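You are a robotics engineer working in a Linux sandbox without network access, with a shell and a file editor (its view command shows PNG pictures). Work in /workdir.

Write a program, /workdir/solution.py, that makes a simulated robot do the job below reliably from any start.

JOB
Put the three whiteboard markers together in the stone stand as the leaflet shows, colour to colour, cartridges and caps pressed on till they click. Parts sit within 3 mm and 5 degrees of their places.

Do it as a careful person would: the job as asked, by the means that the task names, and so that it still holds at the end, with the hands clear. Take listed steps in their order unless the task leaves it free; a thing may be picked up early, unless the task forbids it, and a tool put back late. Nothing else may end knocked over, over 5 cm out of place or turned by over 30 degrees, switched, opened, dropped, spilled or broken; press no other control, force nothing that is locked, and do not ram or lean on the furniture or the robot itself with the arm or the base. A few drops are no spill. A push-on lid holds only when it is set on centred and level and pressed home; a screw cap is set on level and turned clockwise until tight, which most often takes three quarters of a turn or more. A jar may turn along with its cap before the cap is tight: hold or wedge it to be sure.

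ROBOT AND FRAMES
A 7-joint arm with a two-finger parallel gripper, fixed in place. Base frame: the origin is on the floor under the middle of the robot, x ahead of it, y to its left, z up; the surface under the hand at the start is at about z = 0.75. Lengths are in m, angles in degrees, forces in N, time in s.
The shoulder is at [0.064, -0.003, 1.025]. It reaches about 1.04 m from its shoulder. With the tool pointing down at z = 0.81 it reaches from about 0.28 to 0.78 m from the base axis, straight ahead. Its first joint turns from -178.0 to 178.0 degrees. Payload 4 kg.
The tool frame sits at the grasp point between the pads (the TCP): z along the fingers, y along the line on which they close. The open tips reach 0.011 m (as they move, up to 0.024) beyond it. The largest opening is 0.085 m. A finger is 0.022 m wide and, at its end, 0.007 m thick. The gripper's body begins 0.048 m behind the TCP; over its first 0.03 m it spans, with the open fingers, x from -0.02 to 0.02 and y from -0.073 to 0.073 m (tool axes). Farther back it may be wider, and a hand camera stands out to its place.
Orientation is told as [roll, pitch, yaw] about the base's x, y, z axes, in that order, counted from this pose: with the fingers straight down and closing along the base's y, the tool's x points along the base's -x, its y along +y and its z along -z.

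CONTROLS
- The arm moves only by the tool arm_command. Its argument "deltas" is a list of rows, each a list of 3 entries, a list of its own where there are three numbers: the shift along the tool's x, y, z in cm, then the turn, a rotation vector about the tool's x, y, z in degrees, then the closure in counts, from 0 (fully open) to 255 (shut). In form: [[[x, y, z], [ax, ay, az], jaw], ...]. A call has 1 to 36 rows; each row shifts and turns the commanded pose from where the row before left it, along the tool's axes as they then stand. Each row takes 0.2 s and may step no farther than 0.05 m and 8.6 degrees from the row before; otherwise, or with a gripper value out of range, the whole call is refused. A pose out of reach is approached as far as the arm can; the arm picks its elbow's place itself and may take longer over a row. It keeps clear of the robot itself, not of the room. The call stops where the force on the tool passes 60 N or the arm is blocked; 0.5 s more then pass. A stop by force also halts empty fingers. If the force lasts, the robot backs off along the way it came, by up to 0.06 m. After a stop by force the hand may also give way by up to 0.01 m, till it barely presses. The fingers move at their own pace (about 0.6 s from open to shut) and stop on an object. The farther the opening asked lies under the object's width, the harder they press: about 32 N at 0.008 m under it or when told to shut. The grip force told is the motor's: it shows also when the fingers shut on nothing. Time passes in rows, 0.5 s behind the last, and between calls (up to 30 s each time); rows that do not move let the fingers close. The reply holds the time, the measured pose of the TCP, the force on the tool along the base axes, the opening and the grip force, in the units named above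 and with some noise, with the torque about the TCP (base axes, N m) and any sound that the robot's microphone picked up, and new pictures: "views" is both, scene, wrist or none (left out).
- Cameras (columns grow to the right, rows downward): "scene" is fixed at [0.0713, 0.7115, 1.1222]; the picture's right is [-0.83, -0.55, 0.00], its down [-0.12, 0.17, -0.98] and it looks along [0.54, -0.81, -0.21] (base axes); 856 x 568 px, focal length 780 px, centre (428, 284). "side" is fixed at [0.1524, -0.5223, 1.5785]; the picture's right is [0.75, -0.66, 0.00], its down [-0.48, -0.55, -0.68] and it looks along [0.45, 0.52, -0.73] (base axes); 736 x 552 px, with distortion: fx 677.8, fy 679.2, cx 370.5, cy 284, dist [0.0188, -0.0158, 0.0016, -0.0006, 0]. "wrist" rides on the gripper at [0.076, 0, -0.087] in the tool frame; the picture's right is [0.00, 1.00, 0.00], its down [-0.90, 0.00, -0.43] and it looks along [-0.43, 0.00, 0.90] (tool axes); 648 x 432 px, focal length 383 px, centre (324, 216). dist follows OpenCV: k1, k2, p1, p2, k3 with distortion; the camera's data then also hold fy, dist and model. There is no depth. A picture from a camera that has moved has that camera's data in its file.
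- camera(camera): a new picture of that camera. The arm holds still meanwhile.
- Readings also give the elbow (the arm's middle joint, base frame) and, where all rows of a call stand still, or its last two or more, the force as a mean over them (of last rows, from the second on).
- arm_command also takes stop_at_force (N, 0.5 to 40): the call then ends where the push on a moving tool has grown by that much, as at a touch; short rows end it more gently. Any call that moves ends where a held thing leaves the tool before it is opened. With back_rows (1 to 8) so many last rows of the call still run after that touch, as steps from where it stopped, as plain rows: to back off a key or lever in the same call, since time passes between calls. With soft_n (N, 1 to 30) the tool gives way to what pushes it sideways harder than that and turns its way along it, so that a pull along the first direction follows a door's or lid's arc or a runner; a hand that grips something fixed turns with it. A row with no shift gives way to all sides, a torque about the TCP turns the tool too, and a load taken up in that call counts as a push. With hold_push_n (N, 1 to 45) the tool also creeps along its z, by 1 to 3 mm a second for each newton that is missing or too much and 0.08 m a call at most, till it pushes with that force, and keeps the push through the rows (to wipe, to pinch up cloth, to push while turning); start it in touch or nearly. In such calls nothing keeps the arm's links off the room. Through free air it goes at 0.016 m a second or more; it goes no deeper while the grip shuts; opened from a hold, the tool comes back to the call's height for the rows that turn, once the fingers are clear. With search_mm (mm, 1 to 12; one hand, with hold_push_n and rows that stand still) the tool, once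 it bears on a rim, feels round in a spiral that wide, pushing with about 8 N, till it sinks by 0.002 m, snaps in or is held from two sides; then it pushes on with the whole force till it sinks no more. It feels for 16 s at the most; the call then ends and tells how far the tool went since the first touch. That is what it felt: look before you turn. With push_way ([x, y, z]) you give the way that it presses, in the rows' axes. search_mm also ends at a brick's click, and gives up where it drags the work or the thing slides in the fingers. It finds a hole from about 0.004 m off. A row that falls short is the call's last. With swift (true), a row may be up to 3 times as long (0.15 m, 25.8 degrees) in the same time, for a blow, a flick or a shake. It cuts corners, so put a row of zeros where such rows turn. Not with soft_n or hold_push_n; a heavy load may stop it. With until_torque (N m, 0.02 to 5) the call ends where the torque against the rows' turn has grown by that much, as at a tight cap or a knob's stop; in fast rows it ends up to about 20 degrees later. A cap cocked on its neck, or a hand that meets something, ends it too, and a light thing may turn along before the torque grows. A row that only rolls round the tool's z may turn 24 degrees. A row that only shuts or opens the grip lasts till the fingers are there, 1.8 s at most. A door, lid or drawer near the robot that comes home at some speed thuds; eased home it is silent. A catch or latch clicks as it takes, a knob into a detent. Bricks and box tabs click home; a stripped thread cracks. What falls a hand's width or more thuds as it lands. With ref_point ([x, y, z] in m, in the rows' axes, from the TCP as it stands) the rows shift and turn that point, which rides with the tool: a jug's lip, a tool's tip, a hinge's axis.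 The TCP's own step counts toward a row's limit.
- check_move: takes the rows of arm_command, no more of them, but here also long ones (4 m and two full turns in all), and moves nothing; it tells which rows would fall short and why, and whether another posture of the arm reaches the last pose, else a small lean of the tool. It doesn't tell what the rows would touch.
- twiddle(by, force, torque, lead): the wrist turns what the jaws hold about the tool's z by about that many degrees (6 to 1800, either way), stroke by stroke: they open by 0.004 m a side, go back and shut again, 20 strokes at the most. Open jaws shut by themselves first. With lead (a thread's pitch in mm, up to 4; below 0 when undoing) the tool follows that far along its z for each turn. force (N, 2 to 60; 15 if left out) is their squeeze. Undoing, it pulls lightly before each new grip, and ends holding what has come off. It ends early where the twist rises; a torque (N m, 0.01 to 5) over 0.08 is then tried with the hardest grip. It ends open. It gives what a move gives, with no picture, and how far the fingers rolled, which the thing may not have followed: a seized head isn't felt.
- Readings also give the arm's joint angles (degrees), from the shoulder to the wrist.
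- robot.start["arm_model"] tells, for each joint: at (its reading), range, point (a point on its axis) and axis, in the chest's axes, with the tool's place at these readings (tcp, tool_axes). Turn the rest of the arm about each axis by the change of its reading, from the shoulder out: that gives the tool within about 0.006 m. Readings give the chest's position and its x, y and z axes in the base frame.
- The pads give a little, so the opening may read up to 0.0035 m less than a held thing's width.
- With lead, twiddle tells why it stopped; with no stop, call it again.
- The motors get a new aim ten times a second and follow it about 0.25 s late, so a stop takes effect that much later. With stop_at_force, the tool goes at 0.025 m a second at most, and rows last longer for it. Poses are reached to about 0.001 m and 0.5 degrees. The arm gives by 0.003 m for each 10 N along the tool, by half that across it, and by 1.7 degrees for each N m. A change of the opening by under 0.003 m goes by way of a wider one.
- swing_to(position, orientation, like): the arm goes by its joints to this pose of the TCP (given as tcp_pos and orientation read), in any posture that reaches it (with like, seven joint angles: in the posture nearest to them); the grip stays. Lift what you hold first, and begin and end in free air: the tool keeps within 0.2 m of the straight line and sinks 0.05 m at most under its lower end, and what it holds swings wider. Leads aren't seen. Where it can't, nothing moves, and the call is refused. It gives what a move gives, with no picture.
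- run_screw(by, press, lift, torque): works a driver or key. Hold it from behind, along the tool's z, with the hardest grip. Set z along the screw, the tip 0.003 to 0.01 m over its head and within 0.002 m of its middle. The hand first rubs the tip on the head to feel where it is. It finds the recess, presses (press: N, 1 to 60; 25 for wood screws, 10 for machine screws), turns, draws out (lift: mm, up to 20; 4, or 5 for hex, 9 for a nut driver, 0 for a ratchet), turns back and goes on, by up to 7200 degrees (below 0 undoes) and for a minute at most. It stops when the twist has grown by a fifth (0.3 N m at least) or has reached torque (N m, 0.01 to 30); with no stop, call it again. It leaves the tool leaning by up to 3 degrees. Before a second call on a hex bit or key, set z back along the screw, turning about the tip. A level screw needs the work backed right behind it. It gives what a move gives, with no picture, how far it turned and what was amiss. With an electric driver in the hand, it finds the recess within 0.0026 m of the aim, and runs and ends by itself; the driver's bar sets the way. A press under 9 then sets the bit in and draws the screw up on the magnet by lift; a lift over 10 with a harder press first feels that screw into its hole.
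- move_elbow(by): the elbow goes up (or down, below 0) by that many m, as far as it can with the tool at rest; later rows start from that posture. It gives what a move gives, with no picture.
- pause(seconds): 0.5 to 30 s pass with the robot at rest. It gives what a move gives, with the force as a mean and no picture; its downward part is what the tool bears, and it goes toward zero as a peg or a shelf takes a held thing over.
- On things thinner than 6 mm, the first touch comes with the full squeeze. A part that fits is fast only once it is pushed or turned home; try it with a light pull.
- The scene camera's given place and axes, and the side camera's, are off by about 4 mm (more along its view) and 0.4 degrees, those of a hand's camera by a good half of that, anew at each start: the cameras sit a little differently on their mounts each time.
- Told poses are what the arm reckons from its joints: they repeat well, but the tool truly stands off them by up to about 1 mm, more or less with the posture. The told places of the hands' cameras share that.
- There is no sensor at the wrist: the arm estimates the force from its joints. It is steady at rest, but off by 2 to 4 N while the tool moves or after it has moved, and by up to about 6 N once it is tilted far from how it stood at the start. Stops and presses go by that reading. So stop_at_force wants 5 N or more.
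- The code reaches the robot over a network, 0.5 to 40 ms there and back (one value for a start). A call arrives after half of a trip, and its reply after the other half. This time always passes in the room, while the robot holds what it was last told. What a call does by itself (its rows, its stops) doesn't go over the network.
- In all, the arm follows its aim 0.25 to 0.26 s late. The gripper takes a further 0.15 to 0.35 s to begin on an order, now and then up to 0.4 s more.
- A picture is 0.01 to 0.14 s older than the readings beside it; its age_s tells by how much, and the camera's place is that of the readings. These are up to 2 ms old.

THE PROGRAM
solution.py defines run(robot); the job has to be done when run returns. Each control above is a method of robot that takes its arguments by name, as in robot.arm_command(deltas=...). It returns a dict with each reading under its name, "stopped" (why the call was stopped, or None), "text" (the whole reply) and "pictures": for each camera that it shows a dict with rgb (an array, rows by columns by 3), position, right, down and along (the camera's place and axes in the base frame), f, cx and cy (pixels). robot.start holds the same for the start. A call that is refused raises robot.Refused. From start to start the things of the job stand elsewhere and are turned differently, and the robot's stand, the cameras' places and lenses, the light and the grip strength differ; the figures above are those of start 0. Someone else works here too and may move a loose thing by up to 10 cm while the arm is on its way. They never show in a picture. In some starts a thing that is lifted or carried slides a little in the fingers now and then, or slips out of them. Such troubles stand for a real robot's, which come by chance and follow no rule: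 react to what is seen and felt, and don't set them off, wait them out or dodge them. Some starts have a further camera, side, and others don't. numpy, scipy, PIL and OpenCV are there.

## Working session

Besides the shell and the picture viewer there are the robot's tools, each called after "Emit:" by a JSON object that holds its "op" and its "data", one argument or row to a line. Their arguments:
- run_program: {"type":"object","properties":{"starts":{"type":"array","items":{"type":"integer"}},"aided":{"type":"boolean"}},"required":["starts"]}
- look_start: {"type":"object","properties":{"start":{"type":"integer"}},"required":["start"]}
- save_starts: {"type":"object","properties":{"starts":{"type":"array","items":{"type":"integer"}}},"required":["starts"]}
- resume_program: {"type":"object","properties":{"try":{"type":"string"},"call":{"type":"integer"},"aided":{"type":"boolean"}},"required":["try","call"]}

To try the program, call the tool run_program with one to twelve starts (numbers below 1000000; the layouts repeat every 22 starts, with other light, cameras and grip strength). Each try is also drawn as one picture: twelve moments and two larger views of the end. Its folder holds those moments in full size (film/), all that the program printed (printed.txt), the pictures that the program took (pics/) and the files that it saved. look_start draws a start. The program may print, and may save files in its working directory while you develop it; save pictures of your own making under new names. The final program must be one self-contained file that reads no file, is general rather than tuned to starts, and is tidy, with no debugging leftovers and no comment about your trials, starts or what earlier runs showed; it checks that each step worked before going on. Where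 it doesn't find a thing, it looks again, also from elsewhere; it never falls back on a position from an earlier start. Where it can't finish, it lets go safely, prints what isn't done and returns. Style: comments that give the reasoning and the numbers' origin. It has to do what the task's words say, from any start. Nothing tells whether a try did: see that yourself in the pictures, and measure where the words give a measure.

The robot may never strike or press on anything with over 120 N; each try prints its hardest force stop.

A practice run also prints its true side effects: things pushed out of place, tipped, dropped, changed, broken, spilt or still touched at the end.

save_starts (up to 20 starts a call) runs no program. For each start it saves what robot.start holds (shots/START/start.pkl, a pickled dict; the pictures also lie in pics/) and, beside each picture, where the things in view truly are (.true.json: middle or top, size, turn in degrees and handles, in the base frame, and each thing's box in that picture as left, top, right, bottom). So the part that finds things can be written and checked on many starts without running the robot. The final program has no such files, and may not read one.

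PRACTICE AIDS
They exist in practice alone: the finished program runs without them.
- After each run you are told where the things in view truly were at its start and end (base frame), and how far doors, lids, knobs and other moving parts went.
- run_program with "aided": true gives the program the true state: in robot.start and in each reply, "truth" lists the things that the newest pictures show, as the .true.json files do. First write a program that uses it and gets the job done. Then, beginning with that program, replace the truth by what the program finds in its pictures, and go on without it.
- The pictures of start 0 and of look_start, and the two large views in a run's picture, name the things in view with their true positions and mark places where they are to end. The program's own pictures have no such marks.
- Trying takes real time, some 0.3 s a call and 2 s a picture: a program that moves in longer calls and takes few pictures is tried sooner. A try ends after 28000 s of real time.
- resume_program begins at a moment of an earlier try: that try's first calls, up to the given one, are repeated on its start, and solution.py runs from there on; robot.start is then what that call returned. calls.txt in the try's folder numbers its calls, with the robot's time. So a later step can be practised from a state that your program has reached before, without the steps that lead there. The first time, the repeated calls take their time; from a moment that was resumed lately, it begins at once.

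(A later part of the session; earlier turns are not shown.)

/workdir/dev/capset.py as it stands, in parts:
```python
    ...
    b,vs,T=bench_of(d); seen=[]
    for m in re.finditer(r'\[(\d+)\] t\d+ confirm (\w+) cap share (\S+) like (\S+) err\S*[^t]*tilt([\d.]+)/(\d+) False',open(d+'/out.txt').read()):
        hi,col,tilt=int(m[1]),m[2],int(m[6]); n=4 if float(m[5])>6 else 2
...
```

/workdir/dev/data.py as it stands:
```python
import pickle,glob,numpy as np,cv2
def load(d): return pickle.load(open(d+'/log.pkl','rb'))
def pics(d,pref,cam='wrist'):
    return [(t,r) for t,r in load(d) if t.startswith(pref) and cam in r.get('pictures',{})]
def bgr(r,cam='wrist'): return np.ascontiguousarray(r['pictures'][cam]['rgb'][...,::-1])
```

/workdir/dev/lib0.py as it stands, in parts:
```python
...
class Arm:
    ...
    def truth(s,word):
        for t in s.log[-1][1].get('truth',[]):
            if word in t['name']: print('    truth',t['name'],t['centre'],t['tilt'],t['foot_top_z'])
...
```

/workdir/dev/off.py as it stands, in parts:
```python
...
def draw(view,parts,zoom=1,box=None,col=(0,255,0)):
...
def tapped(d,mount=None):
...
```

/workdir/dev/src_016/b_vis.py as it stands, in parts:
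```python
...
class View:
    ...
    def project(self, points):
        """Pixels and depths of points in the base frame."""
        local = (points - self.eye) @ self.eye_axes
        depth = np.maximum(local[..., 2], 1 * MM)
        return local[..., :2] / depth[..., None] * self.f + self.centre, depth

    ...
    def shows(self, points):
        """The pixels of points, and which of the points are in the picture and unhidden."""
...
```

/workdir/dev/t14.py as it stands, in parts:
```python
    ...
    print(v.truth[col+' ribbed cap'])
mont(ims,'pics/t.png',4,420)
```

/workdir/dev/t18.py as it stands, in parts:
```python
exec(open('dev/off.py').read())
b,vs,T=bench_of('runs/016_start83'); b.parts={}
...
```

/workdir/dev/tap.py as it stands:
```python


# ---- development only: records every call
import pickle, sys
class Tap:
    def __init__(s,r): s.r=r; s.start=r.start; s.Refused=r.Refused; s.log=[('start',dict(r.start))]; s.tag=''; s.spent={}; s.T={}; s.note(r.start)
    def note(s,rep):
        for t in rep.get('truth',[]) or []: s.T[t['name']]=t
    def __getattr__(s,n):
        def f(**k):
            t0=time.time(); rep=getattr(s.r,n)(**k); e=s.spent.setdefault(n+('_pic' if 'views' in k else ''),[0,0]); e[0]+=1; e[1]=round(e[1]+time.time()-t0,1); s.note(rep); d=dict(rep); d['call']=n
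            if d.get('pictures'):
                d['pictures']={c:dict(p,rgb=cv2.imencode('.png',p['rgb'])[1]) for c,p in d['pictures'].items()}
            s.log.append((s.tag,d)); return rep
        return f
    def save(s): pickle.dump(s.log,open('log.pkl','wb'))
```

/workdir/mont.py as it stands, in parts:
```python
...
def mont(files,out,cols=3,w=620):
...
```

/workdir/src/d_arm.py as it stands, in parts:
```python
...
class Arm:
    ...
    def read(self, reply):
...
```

Emit:
{"op": "run_program", "data": {
  "starts": [67,70,71,78,80,83,85,113],
  "aided": true
}}

```text
start 67: the program ran to its end; ended at 875 s after 622 calls; force stops 0; side effects: none; picture: runs/018_start67/film.png
truly, at the start (base frame, m): black marker barrel middle [0.58, 0.195, 0.806], turned -90.0 degrees; red marker barrel middle [0.58, 0.14, 0.806], turned -90.0 degrees; blue marker barrel middle [0.58, 0.25, 0.806], turned -90.0 degrees; black ink cartridge middle [0.64, -0.29, 0.817], turned -90.0 degrees; black ribbed cap middle [0.693, -0.314, 0.781], turned -16.0 degrees; red ink cartridge middle [0.64, -0.18, 0.817], turned -90.0 degrees; red ribbed cap middle [0.728, -0.135, 0.781], turned 123.0 degrees; blue ink cartridge middle [0.64, -0.235, 0.817], turned -90.0 degrees; blue ribbed cap middle [0.501, -0.076, 0.781], turned -156.0 degrees; wooden bead middle [0.5, 0.351, 0.771], turned -65.0 degrees; wooden bead middle [0.486, 0.358, 0.771], turned -90.0 degrees; wooden bead middle [0.515, 0.344, 0.771], turned -40.0 degrees; wooden bead middle [0.529, 0.337, 0.771], turned -14.0 degrees; wooden bead middle [0.509, 0.364, 0.771], turned 60.0 degrees; wooden bead middle [0.495, 0.371, 0.771], turned 35.0 degrees; wooden bead middle [0.543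, 0.33, 0.771], turned 10.0 degrees
truly, at the end (base frame, m): black marker barrel middle [0.6, 0.04, 0.816], turned -134.0 degrees; red marker barrel middle [0.6, -0.02, 0.816], turned -105.0 degrees; blue marker barrel middle [0.599, -0.08, 0.816], turned -108.0 degrees; black ink cartridge middle [0.6, 0.04, 0.842], turned -56.0 degrees; black ribbed cap middle [0.6, 0.04, 0.889], turned 14.0 degrees; red ink cartridge middle [0.6, -0.02, 0.842], turned -80.0 degrees; red ribbed cap middle [0.6, -0.02, 0.889], turned 134.0 degrees; blue ink cartridge middle [0.599, -0.08, 0.842], turned -75.0 degrees; blue ribbed cap middle [0.599, -0.08, 0.889], turned -132.0 degrees; stone marker stand middle [0.6, -0.02, 0.78], turned -90.0 degrees; marker work board middle [0.6, -0.02, 0.768], turned -90.0 degrees; marker leaflet middle [0.852, -0.01, 0.883], turned -90.0 degrees
truly, parts that move: binder clip lever turns from 0 (shut) to 38 (open) degrees: -0 at the start, -0 to -0 on the way, -0 at the end; case lid turns from 0 (shut) to 170 (open) degrees: -0 at the start, -0 to -0 on the way, -0 at the end
Trouble: the black barrel slipped out of the fingers.
Trouble: the red barrel slipped out of the fingers.
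Trouble: the blue barrel slipped out of the fingers.
Trouble: the black cartridge slipped out of the fingers.
Trouble: the red cartridge slipped out of the fingers.
Trouble: the red cap slipped out of the fingers.
Trouble: the blue cap slipped out of the fingers.
All three markers are together.

start 70: the program ran to its end; ended at 752 s after 494 calls; force stops 0; side effects: none; picture: runs/018_start70/film.png
truly, at the start (base frame, m): black marker barrel middle [0.68, 0.095, 0.806], turned -90.0 degrees; red marker barrel middle [0.68, 0.04, 0.806], turned -90.0 degrees; blue marker barrel middle [0.68, 0.15, 0.806], turned -90.0 degrees; black ink cartridge middle [0.74, -0.39, 0.817], turned -90.0 degrees; black ribbed cap middle [0.675, -0.35, 0.781], turned 121.0 degrees; red ink cartridge middle [0.74, -0.28, 0.817], turned -90.0 degrees; red ribbed cap middle [0.578, -0.356, 0.781], turned 36.0 degrees; blue ink cartridge middle [0.74, -0.335, 0.817], turned -90.0 degrees; blue ribbed cap middle [0.562, -0.466, 0.772], turned -160.0 degrees
truly, at the end (base frame, m): black marker barrel middle [0.699, -0.06, 0.816], turned -150.0 degrees; red marker barrel middle [0.699, -0.12, 0.816], turned -93.0 degrees; blue marker barrel middle [0.7, -0.18, 0.816], turned 164.0 degrees; black ink cartridge middle [0.699, -0.06, 0.842], turned -31.0 degrees; black ribbed cap middle [0.699, -0.06, 0.889], turned 172.0 degrees; red ink cartridge middle [0.699, -0.12, 0.842], turned -45.0 degrees; red ribbed cap middle [0.699, -0.12, 0.889], turned 90.0 degrees; blue ink cartridge middle [0.7, -0.18, 0.842], turned -60.0 degrees; blue ribbed cap middle [0.7, -0.18, 0.889], turned 16.0 degrees; stone marker stand middle [0.7, -0.12, 0.78],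 turned -90.0 degrees; marker work board middle [0.7, -0.12, 0.768], turned -90.0 degrees; wooden bead middle [0.643, 0.23, 0.771], turned 10.0 degrees; wooden bead middle [0.629, 0.237, 0.771], turned -14.0 degrees; wooden bead middle [0.615, 0.244, 0.771], turned -40.0 degrees; wooden bead middle [0.6, 0.251, 0.771], turned -65.0 degrees; wooden bead middle [0.586, 0.258, 0.771], turned -90.0 degrees
truly, parts that move: paper drawer slides from 0 (shut) to 300 (open) mm: 0 at the start, 0 to 0 on the way, 0 at the end; binder clip lever turns from 0 (shut) to 38 (open) degrees: -0 at the start, -0 to -0 on the way, -0 at the end; case lid turns from 0 (shut) to 170 (open) degrees: -0 at the start, -0 to -0 on the way, -0 at the end
Trouble: the red barrel slipped out of the fingers.
Trouble: the blue barrel slipped out of the fingers.
Trouble: the red cap slipped out of the fingers.
Trouble: the blue cap slipped out of the fingers.
All three markers are together.

start 71: the program ran to its end; ended at 896 s after 564 calls; force stops 0; side effects: none; picture: runs/018_start71/film.png
truly, at the start (base frame, m): black marker barrel middle [0.58, 0.145, 0.806], turned -90.0 degrees; red marker barrel middle [0.58, 0.09, 0.806], turned -90.0 degrees; blue marker barrel middle [0.58, 0.2, 0.806], turned -90.0 degrees; black ink cartridge middle [0.64, -0.34, 0.817], turned -90.0 degrees; black ribbed cap middle [0.725, -0.208, 0.781], turned -6.0 degrees; red ink cartridge middle [0.64, -0.23, 0.817], turned -90.0 degrees; red ribbed cap middle [0.581, -0.376, 0.781], turned 164.0 degrees; blue ink cartridge middle [0.64, -0.285, 0.817], turned -90.0 degrees; blue ribbed cap middle [0.52, -0.017, 0.781], turned 68.0 degrees; stone marker stand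 middle [0.6, -0.07, 0.78], turned -90.0 degrees; marker work board middle [0.6, -0.07, 0.768], turned -90.0 degrees; paper drawer middle [0.389, -0.248, 0.649], slid to 0.0 (shut 0.0, open 0.3); scribble pad middle [0.545, -0.5, 0.754], turned -98.0 degrees; marker leaflet middle [0.852, -0.06, 0.883], turned -90.0 degrees
truly, at the end (base frame, m): black marker barrel middle [0.6, -0.01, 0.816], turned -150.0 degrees; red marker barrel middle [0.6, -0.069, 0.816], turned -104.0 degrees; blue marker barrel middle [0.599, -0.13, 0.816], turned -108.0 degrees; black ink cartridge middle [0.6, -0.01, 0.842], turned -45.0 degrees; black ribbed cap middle [0.6, -0.01, 0.889], turned -161.0 degrees; red ink cartridge middle [0.6, -0.069, 0.842], turned -44.0 degrees; red ribbed cap middle [0.6, -0.069, 0.889], turned -165.0 degrees; blue ink cartridge middle [0.599, -0.13, 0.842], turned 76.0 degrees; blue ribbed cap middle [0.599, -0.13, 0.889], turned 47.0 degrees; stone marker stand middle [0.6, -0.07, 0.78], turned -90.0 degrees; marker work board middle [0.6, -0.07, 0.768], turned -90.0 degrees; marker leaflet middle [0.852, -0.06, 0.883], turned -90.0 degrees; wooden bead middle [0.543, 0.28, 0.771], turned 10.0 degrees; wooden bead middle [0.529, 0.287, 0.771], turned -14.0 degrees; wooden bead middle [0.551, 0.293, 0.771], turned 135.0 degrees; wooden bead middle [0.515, 0.294, 0.771], turned -40.0 degrees
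truly, parts that move: paper drawer slides from 0 (shut) to 300 (open) mm: 0 at the start, 0 to 0 on the way, 0 at the end; case lid turns from 0 (shut) to 170 (open) degrees: -0 at the start, -0 to -0 on the way, -0 at the end
Trouble: the blue barrel slipped out of the fingers.
Trouble: the black cartridge slipped out of the fingers.
Trouble: the blue cartridge slipped out of the fingers.
Trouble: the black cap slipped out of the fingers.
Trouble: the blue cap slipped out of the fingers.
All three markers are together.

start 78: the program ran to its end; ended at 780 s after 513 calls; force stops 0; side effects: none; picture: runs/018_start78/film.png
truly, at the start (base frame, m): black marker barrel middle [0.68, 0.245, 0.806], turned -90.0 degrees; red marker barrel middle [0.68, 0.19, 0.806], turned -90.0 degrees; blue marker barrel middle [0.68, 0.3, 0.806], turned -90.0 degrees; black ink cartridge middle [0.74, -0.24, 0.817], turned -90.0 degrees; black ribbed cap middle [0.68, -0.248, 0.781], turned -81.0 degrees; red ink cartridge middle [0.74, -0.13, 0.817], turned -90.0 degrees; red ribbed cap middle [0.602, -0.082, 0.781], turned -37.0 degrees; blue ink cartridge middle [0.74, -0.185, 0.817], turned -90.0 degrees; blue ribbed cap middle [0.775, -0.222, 0.781], turned 68.0 degrees; stone marker stand middle [0.7, 0.03, 0.78], turned -90.0 degrees; marker work board middle [0.7, 0.03, 0.768], turned -90.0 degrees; paper drawer middle [0.489, -0.148, 0.649], slid to 0.0 (shut 0.0, open 0.3); scribble pad middle [0.645, -0.4, 0.754], turned -98.0 degrees
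truly, at the end (base frame, m): black marker barrel middle [0.7, 0.09, 0.816], turned -151.0 degrees; red marker barrel middle [0.7, 0.029, 0.816], turned -105.0 degrees; blue marker barrel middle [0.7, -0.03, 0.816], turned -120.0 degrees; black ink cartridge middle [0.7, 0.09, 0.842], turned -45.0 degrees; black ribbed cap middle [0.7, 0.09, 0.889], turned 140.0 degrees; red ink cartridge middle [0.7, 0.029, 0.842], turned -45.0 degrees; red ribbed cap middle [0.7, 0.029, 0.889], turned 90.0 degrees; blue ink cartridge middle [0.7, -0.03, 0.842], turned 165.0 degrees; blue ribbed cap middle [0.7, -0.03, 0.889], turned 68.0 degrees; stone marker stand middle [0.7, 0.03, 0.78], turned -90.0 degrees; marker work board middle [0.7, 0.03, 0.768], turned -90.0 degrees
truly, parts that move: paper drawer slides from 0 (shut) to 300 (open) mm: 0 at the start, 0 to 0 on the way, 0 at the end; binder clip lever turns from 0 (shut) to 38 (open) degrees: -0 at the start, -0 to -0 on the way, -0 at the end; case lid turns from 0 (shut) to 170 (open) degrees: -0 at the start, -0 to -0 on the way, -0 at the end
Trouble: the blue cartridge slipped out of the fingers.
Trouble: the black cap slipped out of the fingers.
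Trouble: the red cap slipped out of the fingers.
All three markers are together.

start 80: the program ran to its end; ended at 762 s after 485 calls; force stops 0; side effects: none; picture: runs/018_start80/film.png
truly, at the start (base frame, m): black marker barrel middle [0.58, 0.145, 0.806], turned -90.0 degrees; red marker barrel middle [0.58, 0.09, 0.806], turned -90.0 degrees; blue marker barrel middle [0.58, 0.2, 0.806], turned -90.0 degrees; black ink cartridge middle [0.64, -0.34, 0.817], turned -90.0 degrees; black ribbed cap middle [0.68, -0.293, 0.781], turned 152.0 degrees; red ink cartridge middle [0.64, -0.23, 0.817], turned -90.0 degrees; red ribbed cap middle [0.731, -0.06, 0.781], turned -26.0 degrees; blue ink cartridge middle [0.64, -0.285, 0.817], turned -90.0 degrees; blue ribbed cap middle [0.535, -0.372, 0.781], turned 17.0 degrees; stone marker stand middle [0.6, -0.07, 0.78], turned -90.0 degrees; marker work board middle [0.6, -0.07, 0.768], turned -90.0 degrees; wooden bead middle [0.543, 0.28, 0.771], turned 10.0 degrees; marker leaflet middle [0.852, -0.06, 0.883], turned -90.0 degrees; wooden bead middle [0.529, 0.287, 0.771], turned -14.0 degrees; wooden bead middle [0.515, 0.294, 0.771], turned -40.0 degrees; paper drawer middle [0.389, -0.248, 0.649], slid to 0.0 (shut 0.0, open 0.3)
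truly, at the end (base frame, m): black marker barrel middle [0.6, -0.011, 0.816], turned -152.0 degrees; red marker barrel middle [0.6, -0.07, 0.816], turned -105.0 degrees; blue marker barrel middle [0.6, -0.13, 0.816], turned -103.0 degrees; black ink cartridge middle [0.6, -0.011, 0.842], turned -103.0 degrees; black ribbed cap middle [0.6, -0.011, 0.889], turned 153.0 degrees; red ink cartridge middle [0.581, -0.244, 0.767], turned 163.0 degrees; red ribbed cap middle [0.731, -0.06, 0.781], turned -26.0 degrees; blue ink cartridge middle [0.6, -0.13, 0.842], turned -75.0 degrees; blue ribbed cap middle [0.553, -0.236, 0.768], turned 116.0 degrees; stone marker stand middle [0.6, -0.07, 0.78], turned -90.0 degrees; marker work board middle [0.6, -0.07, 0.768], turned -90.0 degrees; marker leaflet middle [0.852, -0.06, 0.883], turned -90.0 degrees; wooden bead middle [0.543, 0.28, 0.771], turned 10.0 degrees; wooden bead middle [0.529, 0.287, 0.771], turned -14.0 degrees; wooden bead middle [0.551, 0.293, 0.771], turned 135.0 degrees; wooden bead middle [0.515, 0.294, 0.771], turned -40.0 degrees
truly, parts that move: paper drawer slides from 0 (shut) to 300 (open) mm: 0 at the start, 0 to 0 on the way, 0 at the end; case lid turns from 0 (shut) to 170 (open) degrees: -0 at the start, -0 to -0 on the way, -0 at the end
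dge is nowhere to be seen.
Trouble: the blue cap slipped out of the fingers.
Trouble: the fingers met something on the way down to the blue cap.
Trouble: the fingers met something on the way down to the blue cap.
Trouble: the fingers met something on the way down to the blue cap.
Trouble: the fingers met something on the way down to the blue cap.
Trouble: the fingers met something on the way down to the blue cap.
Trouble: the fingers met something on the way down to the blue cap.
Trouble: the fingers met something on the way down to the blue cap.
Not in place: red cartridge, red cap, blue cap

start 83: the program ran to its end; ended at 609 s after 361 calls; force stops 0; side effects: none; picture: runs/018_start83/film.png
truly, at the start (base frame, m): black marker barrel middle [0.63, 0.045, 0.806], turned -90.0 degrees; red marker barrel middle [0.63, -0.01, 0.806], turned -90.0 degrees; blue marker barrel middle [0.63, 0.1, 0.806], turned -90.0 degrees; black ink cartridge middle [0.69, -0.44, 0.817], turned -90.0 degrees; black ribbed cap middle [0.572, -0.17, 0.781], turned -158.0 degrees; red ink cartridge middle [0.69, -0.33, 0.817], turned -90.0 degrees; red ribbed cap middle [0.625, -0.416, 0.781], turned 120.0 degrees; blue ink cartridge middle [0.69, -0.385, 0.817], turned -90.0 degrees; blue ribbed cap middle [0.618, -0.368, 0.781], turned 47.0 degrees; paper drawer middle [0.439, -0.348, 0.649], slid to 0.0 (shut 0.0, open 0.3)
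truly, at the end (base frame, m): black marker barrel middle [0.65, -0.11, 0.816], turned -176.0 degrees; red marker barrel middle [0.782, -0.037, 0.768], turned -26.0 degrees; blue marker barrel middle [0.651, -0.231, 0.816], turned -121.0 degrees; black ink cartridge middle [0.65, -0.11, 0.842], turned 112.0 degrees; black ribbed cap middle [0.868, 0.104, 0.759], turned 25.0 degrees; red ink cartridge middle [0.69, -0.33, 0.817], turned -90.0 degrees; red ribbed cap middle [0.625, -0.416, 0.781], turned 120.0 degrees; blue ink cartridge middle [0.594, -0.128, 0.767], turned 176.0 degrees; blue ribbed cap middle [0.618, -0.368, 0.781], turned 47.0 degrees; stone marker stand middle [0.65, -0.17, 0.78], turned -90.0 degrees; wooden bead middle [0.593, 0.18, 0.771], turned 10.0 degrees; wooden bead middle [0.579, 0.187, 0.771], turned -14.0 degrees; wooden bead middle [0.565, 0.194, 0.771], turned -40.0 degrees; wooden bead middle [0.601, 0.193, 0.771], turned 135.0 degrees; wooden bead middle [0.55, 0.201, 0.771], turned -65.0 degrees; wooden bead middle [0.588, 0.2, 0.771], turned 109.0 degrees
truly, parts that move: paper drawer slides from 0 (shut) to 300 (open) mm: 0 at the start, 0 to 0 on the way, 0 at the end; binder clip lever turns from 0 (shut) to 38 (open) degrees: -0 at the start, -0 to -0 on the way, -0 at the end; case lid turns from 0 (shut) to 170 (open) degrees: -0 at the start, -0 to -0 on the way, -0 at the end
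 be seen.
Trouble: the red barrel is nowhere to be seen.
Trouble: the black cartridge slipped out of the fingers.
Trouble: the blue cartridge slipped out of the fingers.
Trouble: the hand cannot get at the blue cartridge.
Trouble: the blue cartridge is nowhere to be seen.
Trouble: the blue cartridge is nowhere to be seen.
Trouble: the black cap slipped out of the fingers.
Trouble: the hand cannot get at the black cap.
Trouble: the black cap is nowhere to be seen.
Trouble: the black cap is nowhere to be seen.
Not in place: red barrel, red cartridge, blue cartridge, black cap, red cap, blue cap

start 85: the program ran to its end; ended at 875 s after 563 calls; force stops 0; side effects: none; picture: runs/018_start85/film.png
truly, at the start (base frame, m): black marker barrel middle [0.58, 0.145, 0.806], turned -90.0 degrees; red marker barrel middle [0.58, 0.09, 0.806], turned -90.0 degrees; blue marker barrel middle [0.58, 0.2, 0.806], turned -90.0 degrees; black ink cartridge middle [0.64, -0.34, 0.817], turned -90.0 degrees; black ribbed cap middle [0.593, -0.245, 0.781], turned -145.0 degrees; red ink cartridge middle [0.64, -0.23, 0.817], turned -90.0 degrees; red ribbed cap middle [0.715, -0.181, 0.781], turned -56.0 degrees; blue ink cartridge middle [0.64, -0.285, 0.817], turned -90.0 degrees; blue ribbed cap middle [0.705, -0.056, 0.781], turned 113.0 degrees; wooden bead middle [0.486, 0.308, 0.771], turned -90.0 degrees; wooden bead middle [0.5, 0.301, 0.771], turned -65.0 degrees; wooden bead middle [0.515, 0.294, 0.771], turned -40.0 degrees; wooden bead middle [0.529, 0.287, 0.771], turned -14.0 degrees; wooden bead middle [0.543, 0.28, 0.771], turned 10.0 degrees; wooden bead middle [0.495, 0.321, 0.771], turned 35.0 degrees; wooden bead middle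 [0.509, 0.314, 0.771], turned 60.0 degrees
truly, at the end (base frame, m): black marker barrel middle [0.602, -0.011, 0.816], turned -80.0 degrees; red marker barrel middle [0.602, -0.071, 0.816], turned -105.0 degrees; blue marker barrel middle [0.603, -0.131, 0.816], turned -107.0 degrees; black ink cartridge middle [0.602, -0.011, 0.842], turned -50.0 degrees; black ribbed cap middle [0.222, -0.092, 0.759], turned 153.0 degrees; red ink cartridge middle [0.602, -0.071, 0.842], turned 151.0 degrees; red ribbed cap middle [0.592, -0.101, 0.823], turned -41.0 degrees; blue ink cartridge middle [0.603, -0.131, 0.842], turned -58.0 degrees; blue ribbed cap middle [0.603, -0.131, 0.889], turned 99.0 degrees; stone marker stand middle [0.603, -0.071, 0.78], turned -90.0 degrees; marker work board middle [0.603, -0.071, 0.768], turned -90.0 degrees; marker leaflet middle [0.852, -0.06, 0.883], turned -90.0 degrees; wooden bead middle [0.543, 0.28, 0.771], turned 10.0 degrees; wooden bead middle [0.529, 0.287, 0.771], turned -14.0 degrees; wooden bead middle [0.551, 0.293, 0.771], turned 135.0 degrees; wooden bead middle [0.515, 0.294, 0.771], turned -40.0 degrees
truly, parts that move: case lid turns from 0 (shut) to 170 (open) degrees: -0 at the start, -0 to -0 on the way, -0 at the end
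s.
Trouble: the blue barrel slipped out of the fingers.
Trouble: the black cartridge slipped out of the fingers.
Trouble: the red cartridge slipped out of the fingers.
Trouble: the fingers closed to 17 mm, which is not the red cartridge's width.
Trouble: the hand cannot get at the black cap.
Trouble: the black cap is nowhere to be seen.
Trouble: the black cap is nowhere to be seen.
Trouble: the red cap slipped out of the fingers.
Trouble: the hand cannot get at the red cap.
Trouble: the red cap is nowhere to be seen.
Trouble: the red cap is nowhere to be seen.
Not in place: black cap, red cap

start 113: the program ran to its end; ended at 601 s after 413 calls; force stops 0; side effects: none; picture: runs/018_start113/film.png
truly, at the start (base frame, m): black marker barrel middle [0.63, 0.195, 0.806], turned -90.0 degrees; red marker barrel middle [0.63, 0.14, 0.806], turned -90.0 degrees; blue marker barrel middle [0.63, 0.25, 0.806], turned -90.0 degrees; black ink cartridge middle [0.69, -0.29, 0.817], turned -90.0 degrees; black ribbed cap middle [0.514, -0.363, 0.759], turned 168.0 degrees; red ink cartridge middle [0.69, -0.18, 0.817], turned -90.0 degrees; red ribbed cap middle [0.737, -0.019, 0.781], turned 64.0 degrees; blue ink cartridge middle [0.69, -0.235, 0.817], turned -90.0 degrees; blue ribbed cap middle [0.649, -0.24, 0.781], turned 31.0 degrees; stone marker stand middle [0.65, -0.02, 0.78], turned -90.0 degrees; marker work board middle [0.65, -0.02, 0.768], turned -90.0 degrees; paper drawer middle [0.439, -0.198, 0.649], slid to 0.0 (shut 0.0, open 0.3)
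truly, at the end (base frame, m): black marker barrel middle [0.651, 0.039, 0.816], turned -147.0 degrees; red marker barrel middle [0.649, -0.02, 0.816], turned -105.0 degrees; blue marker barrel middle [0.651, -0.08, 0.816], turned -105.0 degrees; black ink cartridge middle [0.651, 0.039, 0.842], turned 3.0 degrees; black ribbed cap middle [0.651, 0.039, 0.889], turned -105.0 degrees; red ink cartridge middle [0.649, -0.02, 0.842], turned -45.0 degrees; red ribbed cap middle [0.635, 0.001, 0.823], turned 71.0 degrees; blue ink cartridge middle [0.651, -0.08, 0.842], turned -75.0 degrees; blue ribbed cap middle [0.651, -0.08, 0.889], turned 31.0 degrees; stone marker stand middle [0.65, -0.02, 0.78], turned -90.0 degrees; marker work board middle [0.65, -0.02, 0.768], turned -90.0 degrees; marker leaflet middle [0.902, -0.01, 0.883], turned -90.0 degrees
truly, parts that move: paper drawer slides from 0 (shut) to 300 (open) mm: 0 at the start, 0 to 0 on the way, 0 at the end; binder clip lever turns from 0 (shut) to 38 (open) degrees: -0 at the start, -0 to -0 on the way, -0 at the end; case lid turns from 0 (shut) to 170 (open) degrees: -0 at the start, -0 to -0 on the way, -0 at the end
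Trouble: the black cartridge slipped out of the fingers.
Trouble: the red cap slipped out of the fingers.
Trouble: the hand cannot get at the red cap.
Trouble: the red cap is nowhere to be seen.
Trouble: the red cap is nowhere to be seen.
Not in place: red cap
```

```bash
cd /workdir && for s in 80 83 85 113; do echo "== $s"; grep -E "DROP|LOST|NOGRASP|direct 0|met some|closed to" runs/018_start$s/out.txt | cut -c1-190 | uniq -c; done; echo; for f in runs/018*/out.txt; do echo $f $(grep -c DROP $f) $(grep -c "slipped" $f) $(grep -c "direct 0" $f) $(grep -c "mouth heading" $f) $(grep -c "pressed" $f) $(grep -c FOLLOW $f); done
```

```text
== 80
      1 [169] DROP black cartridge at [  16.8 -185.9  142.1]
      1 [239] DROP red cartridge at [-10.8 -64.1 165.1]
      1   NOGRASP red cartridge [   8.4 -178.    17.6] [-0. -1.  0.]
      1 [355] DROP blue cap at [ -57.3 -188.1  176.5]
      2 Trouble: the fingers met something on the way down to the blue cap.
      1 [411]  plan slant 3 roll 49 lean -90 open 30 room 3.8 direct 0
      5 Trouble: the fingers met something on the way down to the blue cap.
== 83
      1 [57] DROP black barrel at [-29.4 182.3 141.2]
      1 [130] DROP red barrel at [-35.6 107.5 141.2]
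      1   LOST red barrel {'name': 'red marker barrel', 'centre': [0.782, -0.037, 0.768], 'size': [0.018, 0.018, 0.094], 'yaw': -26.0, 'tilt': 90, 'foot_top_z': [0.757, 0.779]} [ 0.6 -0.2  0.8]
      1 [220] DROP black cartridge at [-24.7  44.3 140.6]
      1 [290] DROP blue cartridge at [-48.4 -16.  165. ]
      1   NOGRASP blue cartridge [-58.1  42.2  16.2] [0.2 1.  0. ]
      1 [330] DROP black cap at [-48.6 102.6 164.9]
      1   NOGRASP black cap [ 3.6 -2.1 44.6] [ 0.7 -0.4 -0.5]
== 85
      1 [59] DROP black barrel at [-43.  145.3 141.7]
      1 [157] DROP blue barrel at [-59.2 -30.  140.9]
      1 [237] DROP black cartridge at [-29.  -20.3 141.2]
      1 [297] DROP red cartridge at [-10.2 -63.6 165.1]
      1 Trouble: the fingers closed to 17 mm, which is not the red cartridge's width.
      1 [360]  plan slant 2 roll -72 lean 90 open 30 room 6.4 direct 0
      1   NOGRASP black cap [ 27.9 -95.   19.3] [-0.2 -0.2 -1. ]
      1 [503] DROP red cap at [-37.1  12.6 164.8]
      1   NOGRASP red cap [ -9.9 -30.1  72.1] [-0.  0.  1.]
== 113
      1 [171] DROP black cartridge at [  16.8 -187.2  140.2]
      1 [348] DROP red cap at [-47.4  30.8 174.8]
      1   NOGRASP red cap [-14.6  20.6  71.6] [ 0. -0.  1.]

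runs/018_start113/out.txt 2 2 0 8 8 0
runs/018_start67/out.txt 7 7 0 9 9 0
runs/018_start70/out.txt 3 4 0 9 9 0
runs/018_start71/out.txt 5 5 1 9 9 0
runs/018_start78/out.txt 3 3 2 9 9 0
runs/018_start80/out.txt 3 3 1 6 6 0
runs/018_start83/out.txt 5 5 0 3 3 0
runs/018_start85/out.txt 5 5 1 8 7 1
```

```bash
cd /workdir && cat > dev/t19.py <<'E'
exec(open('dev/off.py').read())
import re
ims=[]
for d,pat in (('80','NOGRASP red cart'),('83','LOST red barrel'),('83','NOGRASP blue cart'),('83','NOGRASP black cap'),('85','NOGRASP black cap'),('85','NOGRASP red cap')):
    s=open('runs/018_start%s/out.txt'%d).read()
    if pat not in s: print('no',pat); continue
    hi=int(re.findall(r'\[(\d+)\] t\d+ confirm',s.split(pat)[0])[-1]); vs,T=tapped('runs/018_start'+d)
    name=pat.split()[1]+' '+{'cart':'ink cartridge','cap':'ribbed cap','barrel':'marker barrel'}[pat.split()[2]]
    q=[v for v in vs if v.i<=hi]; c=np.array(q[-1].truth[name]['centre'])
    q=[v for v in q[-22:] if v.shows(c[None])[1][0]]; v=min(q,key=lambda v:np.linalg.norm(v.eye-c)+np.linalg.norm(v.project(c)[0]-[324,160])/1000)
    im=draw(v,[]); cv2.circle(im,tuple(v.project(c)[0].astype(int).tolist()),40,(0,255,0),1); cv2.putText(im,d+' '+pat,(4,18),0,0.6,(0,255,255),2); ims.append(im); del vs
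mont(ims,'pics/t.png',3,580)
E
python3 dev/t19.py
```

```text
Traceback (most recent call last):
  File "/workdir/dev/t19.py", line 10, in <module>
    q=[v for v in q[-22:] if v.shows(c[None])[1][0]]; v=min(q,key=lambda v:np.linalg.norm(v.eye-c)+np.linalg.norm(v.project(c)[0]-[324,160])/1000)
                                                        ~~~^^^^^^^^^^^^^^^^^^^^^^^^^^^^^^^^^^^^^^^^^^^^^^^^^^^^^^^^^^^^^^^^^^^^^^^^^^^^^^^^^^^^^^^
ValueError: min() iterable argument is empty
```

View /workdir/pics/t.png

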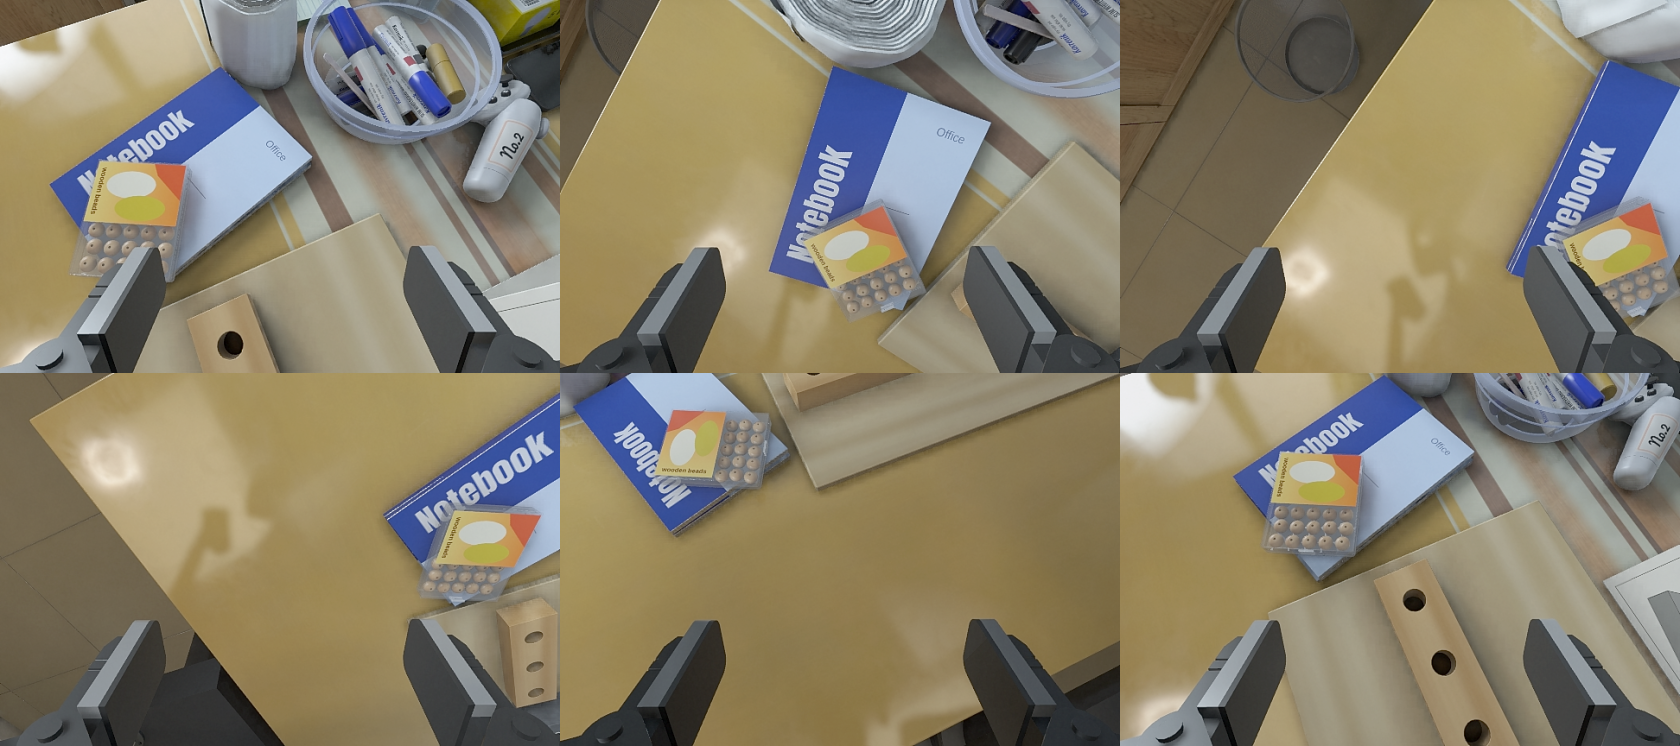

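```bash
cd /workdir; ls; cat build.sh; wc -l src/*; cat src/a_geo.py
```

```text
build.sh
dev
mont.py
pics
runs
shots
solution.py
src
start0
tab.py
#!/bin/sh
# build.sh: clean program; build.sh d [hook]: with recording and logging
cd /workdir
if [ "$1" = d ]; then cat src/[a-z]_*.py dev/tap.py dev/dbg.py $2 > solution.py; else cat src/[a-z]_*.py > solution.py; fi
python3 -c "import ast;ast.parse(open('solution.py').read())"
  232 src/a_geo.py
  241 src/b_vis.py
  195 src/c_find.py
  150 src/d_arm.py
  346 src/e_job.py
  379 src/f_job.py
 1543 total
"""Put three whiteboard markers together in their stone stand, colour to colour.

The wrist camera finds the stand by its three white rings, and the nine parts by their
colours and outlines. Barrels, cartridges and caps then go in, in the leaflet's order. Every
part is looked at just before it is gripped, in the fingers, and again once it is in place.

Lengths are in m and angles in degrees unless a name or a comment says otherwise. The sizes
of the kit and of the hand were measured in pictures.
"""
import contextlib
import itertools
from dataclasses import dataclass

import cv2
import numpy as np
from scipy.ndimage import maximum_filter
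from scipy.optimize import least_squares
from scipy.spatial.transform import Rotation

MM = 0.001
X, Y, Z = np.eye(3)
COLOURS = ("black", "red", "blue")


class Trouble(Exception):
    """A step did not work; the text says what was seen or felt."""


class Lost(Trouble):
    """A part does not show anywhere on the table."""


class FellShort(Trouble):
    """The arm came to the end of its reach or of a joint's range."""


# ---------------------------------------------------------------- geometry

def unit(v):
    return v / (np.linalg.norm(v, axis=-1, keepdims=True) + 1e-12)


def turn(vector):
    """The matrix of a rotation vector in degrees."""
    return Rotation.from_rotvec(np.radians(vector)).as_matrix()


def turn_vector(matrix):
    return np.degrees(Rotation.from_matrix(matrix).as_rotvec())


def swing(a, b):
    """The shortest rotation vector that takes direction a to direction b."""
    normal = np.cross(a, b)
    return unit(normal) * np.degrees(np.arctan2(np.linalg.norm(normal), a @ b))


def bearing(v):
    return np.degrees(np.arctan2(v[1], v[0]))


def wrap(angle):
    return (angle + 180) % 360 - 180


def ramp(value, low, high):
    return np.clip((value - low) / (high - low), 0, 1)


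def hand_axes(lean, heading=0.0):
    """Tool axes with the fingers leant from straight down toward the heading.

    The camera is on the side that they lean to. This keeps the last joint in the middle of
    its range, and at a lean of 25 the camera looks straight down.
    """
    return turn(heading * Z) @ turn(-lean * Y) @ np.diag([1.0, -1.0, -1.0])


@dataclass
class Box:
    centre: np.ndarray
    axes: np.ndarray
    half: np.ndarray

    @staticmethod
    def spanning(x, y, z):
        """An unturned box from its ranges in mm."""
        span = np.array([x, y, z]) * MM
        return Box(span.mean(1), np.eye(3), np.ptp(span, axis=1) / 2)

    def placed(self, origin, axes):
        return Box(origin + axes @ self.centre, axes @ self.axes, self.half)

    def corners(self):
        signs = np.array(list(itertools.product((-1, 1), repeat=3)))
        return self.centre + (signs * self.half) @ self.axes.T


def clearance(these, those):
    """The least gap between two sets of boxes, by the separating-axis test.

    It never overstates the gap, and is below zero where two boxes overlap.
    """
    (ca, ra, ha), (cb, rb, hb) = (
        [np.array([getattr(b, k) for b in boxes]) for k in ("centre", "axes", "half")]
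        for boxes in (these, those))
    ra, rb = np.broadcast_arrays(ra.transpose(0, 2, 1)[:, None], rb.transpose(0, 2, 1)[None])
    edges = np.cross(ra[:, :, :, None], rb[:, :, None]).reshape(*ra.shape[:2], 9, 3)
    ways = unit(np.concatenate([ra, rb, edges], axis=2))
    apart = np.abs(ways @ (ca[:, None] - cb[None])[..., None])
    apart -= np.abs(ways @ ra.swapaxes(2, 3)) @ ha[:, None, :, None]
    apart -= np.abs(ways @ rb.swapaxes(2, 3)) @ hb[None, :, :, None]
    return np.where(np.abs(ways).sum(-1) > 0.5, apart[..., 0], -1.0).max(2).min()


def heights(boxes):
    return np.array([box.corners()[:, 2] for box in boxes])


def tip_reach(gap):
    """How far the fingertips stand beyond the TCP: they swing on links 57 mm long."""
    return np.sqrt((57 * MM) ** 2 - (gap / 2 - 5 * MM) ** 2) - 33 * MM


def hand_boxes(position, axes, gap):
    """The fingers, their links, the palm, the cameras and the wrist as boxes."""
    h, tip = gap / 2 / MM, tip_reach(gap) / MM
    spans = [((-20, 20), (-42, 42), (-80, -48)),
             ((-40, 40), (-42, 42), (-125, -78)),
             ((-54, -30), (-20, 20), (-124, -84)),
             ((30, 100), (-22, 22), (-122, -84)),
             ((35, 80), (-43, 43), (-165, -142)),
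             ((-45, 45), (-45, 45), (-350, -125))]
    for s in (-1, 1):
        spans += [((-11, 11), (s * h, s * (h + 8)), (tip - 38, tip)),
                  ((-9, 9), (s * h, s * (h + 15)), (tip - 38, tip - 13)),
                  ((-14, 14), (s * (h + 2), s * (h + 27)), (tip - 52, tip - 30)),
                  ((-20, 20), (s * min(h + 2, 20), s * min(h + 48, 73)), (-85, tip - 48))]
    return [Box.spanning(*span).placed(position, axes) for span in spans]


# ---------------------------------------------------------------- the kit

@dataclass(eq=False)
class Kind:
    """A turned shape. Heights count from its foot, the end that is down in the marker."""
    name: str
    profile: np.ndarray    # rows of (height, radius)
    coloured: tuple = ()   # the ranges of height that have the marker's colour
    circles: tuple = ()    # further edges: (height, radius, +1 if brighter outside, else -1)
    mark: float = 0.0      # a height well inside its colour
    hold: float = 0.0      # how far down it the pads reach
    width: float = 0.0     # the gap that the fingers tell when they hold it there
    mouth: float = 0.0     # over the stand's top: the top of what it goes into or onto
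    seat: float = 0.0      # over the stand's top: its foot, once it is home

    @property
    def length(self):
        return self.profile[-1, 0]

    def radius(self, height):
        return np.interp(height, *self.profile.T, left=0, right=0)


def in_m(*rows):
    return np.array(rows, float) * MM


# The white line round each hole of the stand.
RING = Kind("ring", in_m((0, 0)),
            circles=((0, 17.4 * MM, 1), (0, 19.65 * MM, -1)))
BARREL = Kind("barrel", in_m((0, 7.2), (1.6, 8.75), (94.3, 8.75)),
              coloured=in_m((0, 19.5), (69.8, 87.5)),
              circles=((94.2 * MM, 6.75 * MM, 1), (87.5 * MM, 8.75 * MM, 0),
                       (69.8 * MM, 8.75 * MM, 0)),
              mark=79 * MM, hold=53 * MM, width=17.6 * MM, mouth=0.0, seat=-32 * MM)
CARTRIDGE = Kind("cartridge",
                 in_m((0, 5.3), (1.1, 6.35), (80, 6.4), (80.1, 8.5), (84.2, 8.75), (84.25, 6.9),
                      (95.6, 6.65), (99.6, 5.6), (104.1, 3.95), (109, 3.45), (109.1, 2.35),
                      (113.2, 2.3), (115.5, 1.6), (117.1, 0.8)),
                 coloured=in_m((0, 117)),
                 circles=((84.2 * MM, 8.75 * MM, 1), (84.25 * MM, 6.9 * MM, -1),
                          (109 * MM, 3.45 * MM, 1), (109.1 * MM, 2.35 * MM, -1)),
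                 mark=70 * MM, hold=85 * MM, width=13.6 * MM, mouth=62 * MM, seat=-18 * MM)
CAP = Kind("cap", in_m((0, 9.55), (41.8, 8.7), (43.5, 7.9)),
           coloured=in_m((0, 43.5)),
           circles=((43.5 * MM, 7.9 * MM, 0),),
           mark=22 * MM, hold=14 * MM, width=18 * MM, mouth=99 * MM, seat=66 * MM)
KINDS = (BARREL, CARTRIDGE, CAP)


@dataclass(eq=False)
class Part:
    kind: Kind
    colour: str
    foot: np.ndarray
    axes: np.ndarray       # the third column runs from the foot to the top

    @property
    def axis(self):
        return self.axes[:, 2]

    @property
    def tilt(self):
        return np.linalg.norm(swing(Z, self.axis))

    @property
    def key(self):
        return self.kind, self.colour

    @property
    def middle(self):
        return self.at(self.kind.length / 2)

    def at(self, height):
        return self.foot + height * self.axis

    def placed(self, origin, axes):
        return Part(self.kind, self.colour, origin + axes @ self.foot, axes @ self.axes)

    def seen_from(self, origin, axes):
        return self.placed(-axes.T @ origin, axes.T)

    def reversed(self):
        return Part(self.kind, self.colour, self.at(self.kind.length), self.axes * [1, -1, -1])

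    def box(self):
        radius = self.kind.profile[:, 1].max()
        return Box(self.middle, self.axes, np.array([radius, radius, self.kind.length / 2]))

    def __str__(self):
        return f"{self.colour} {self.kind.name}"
```

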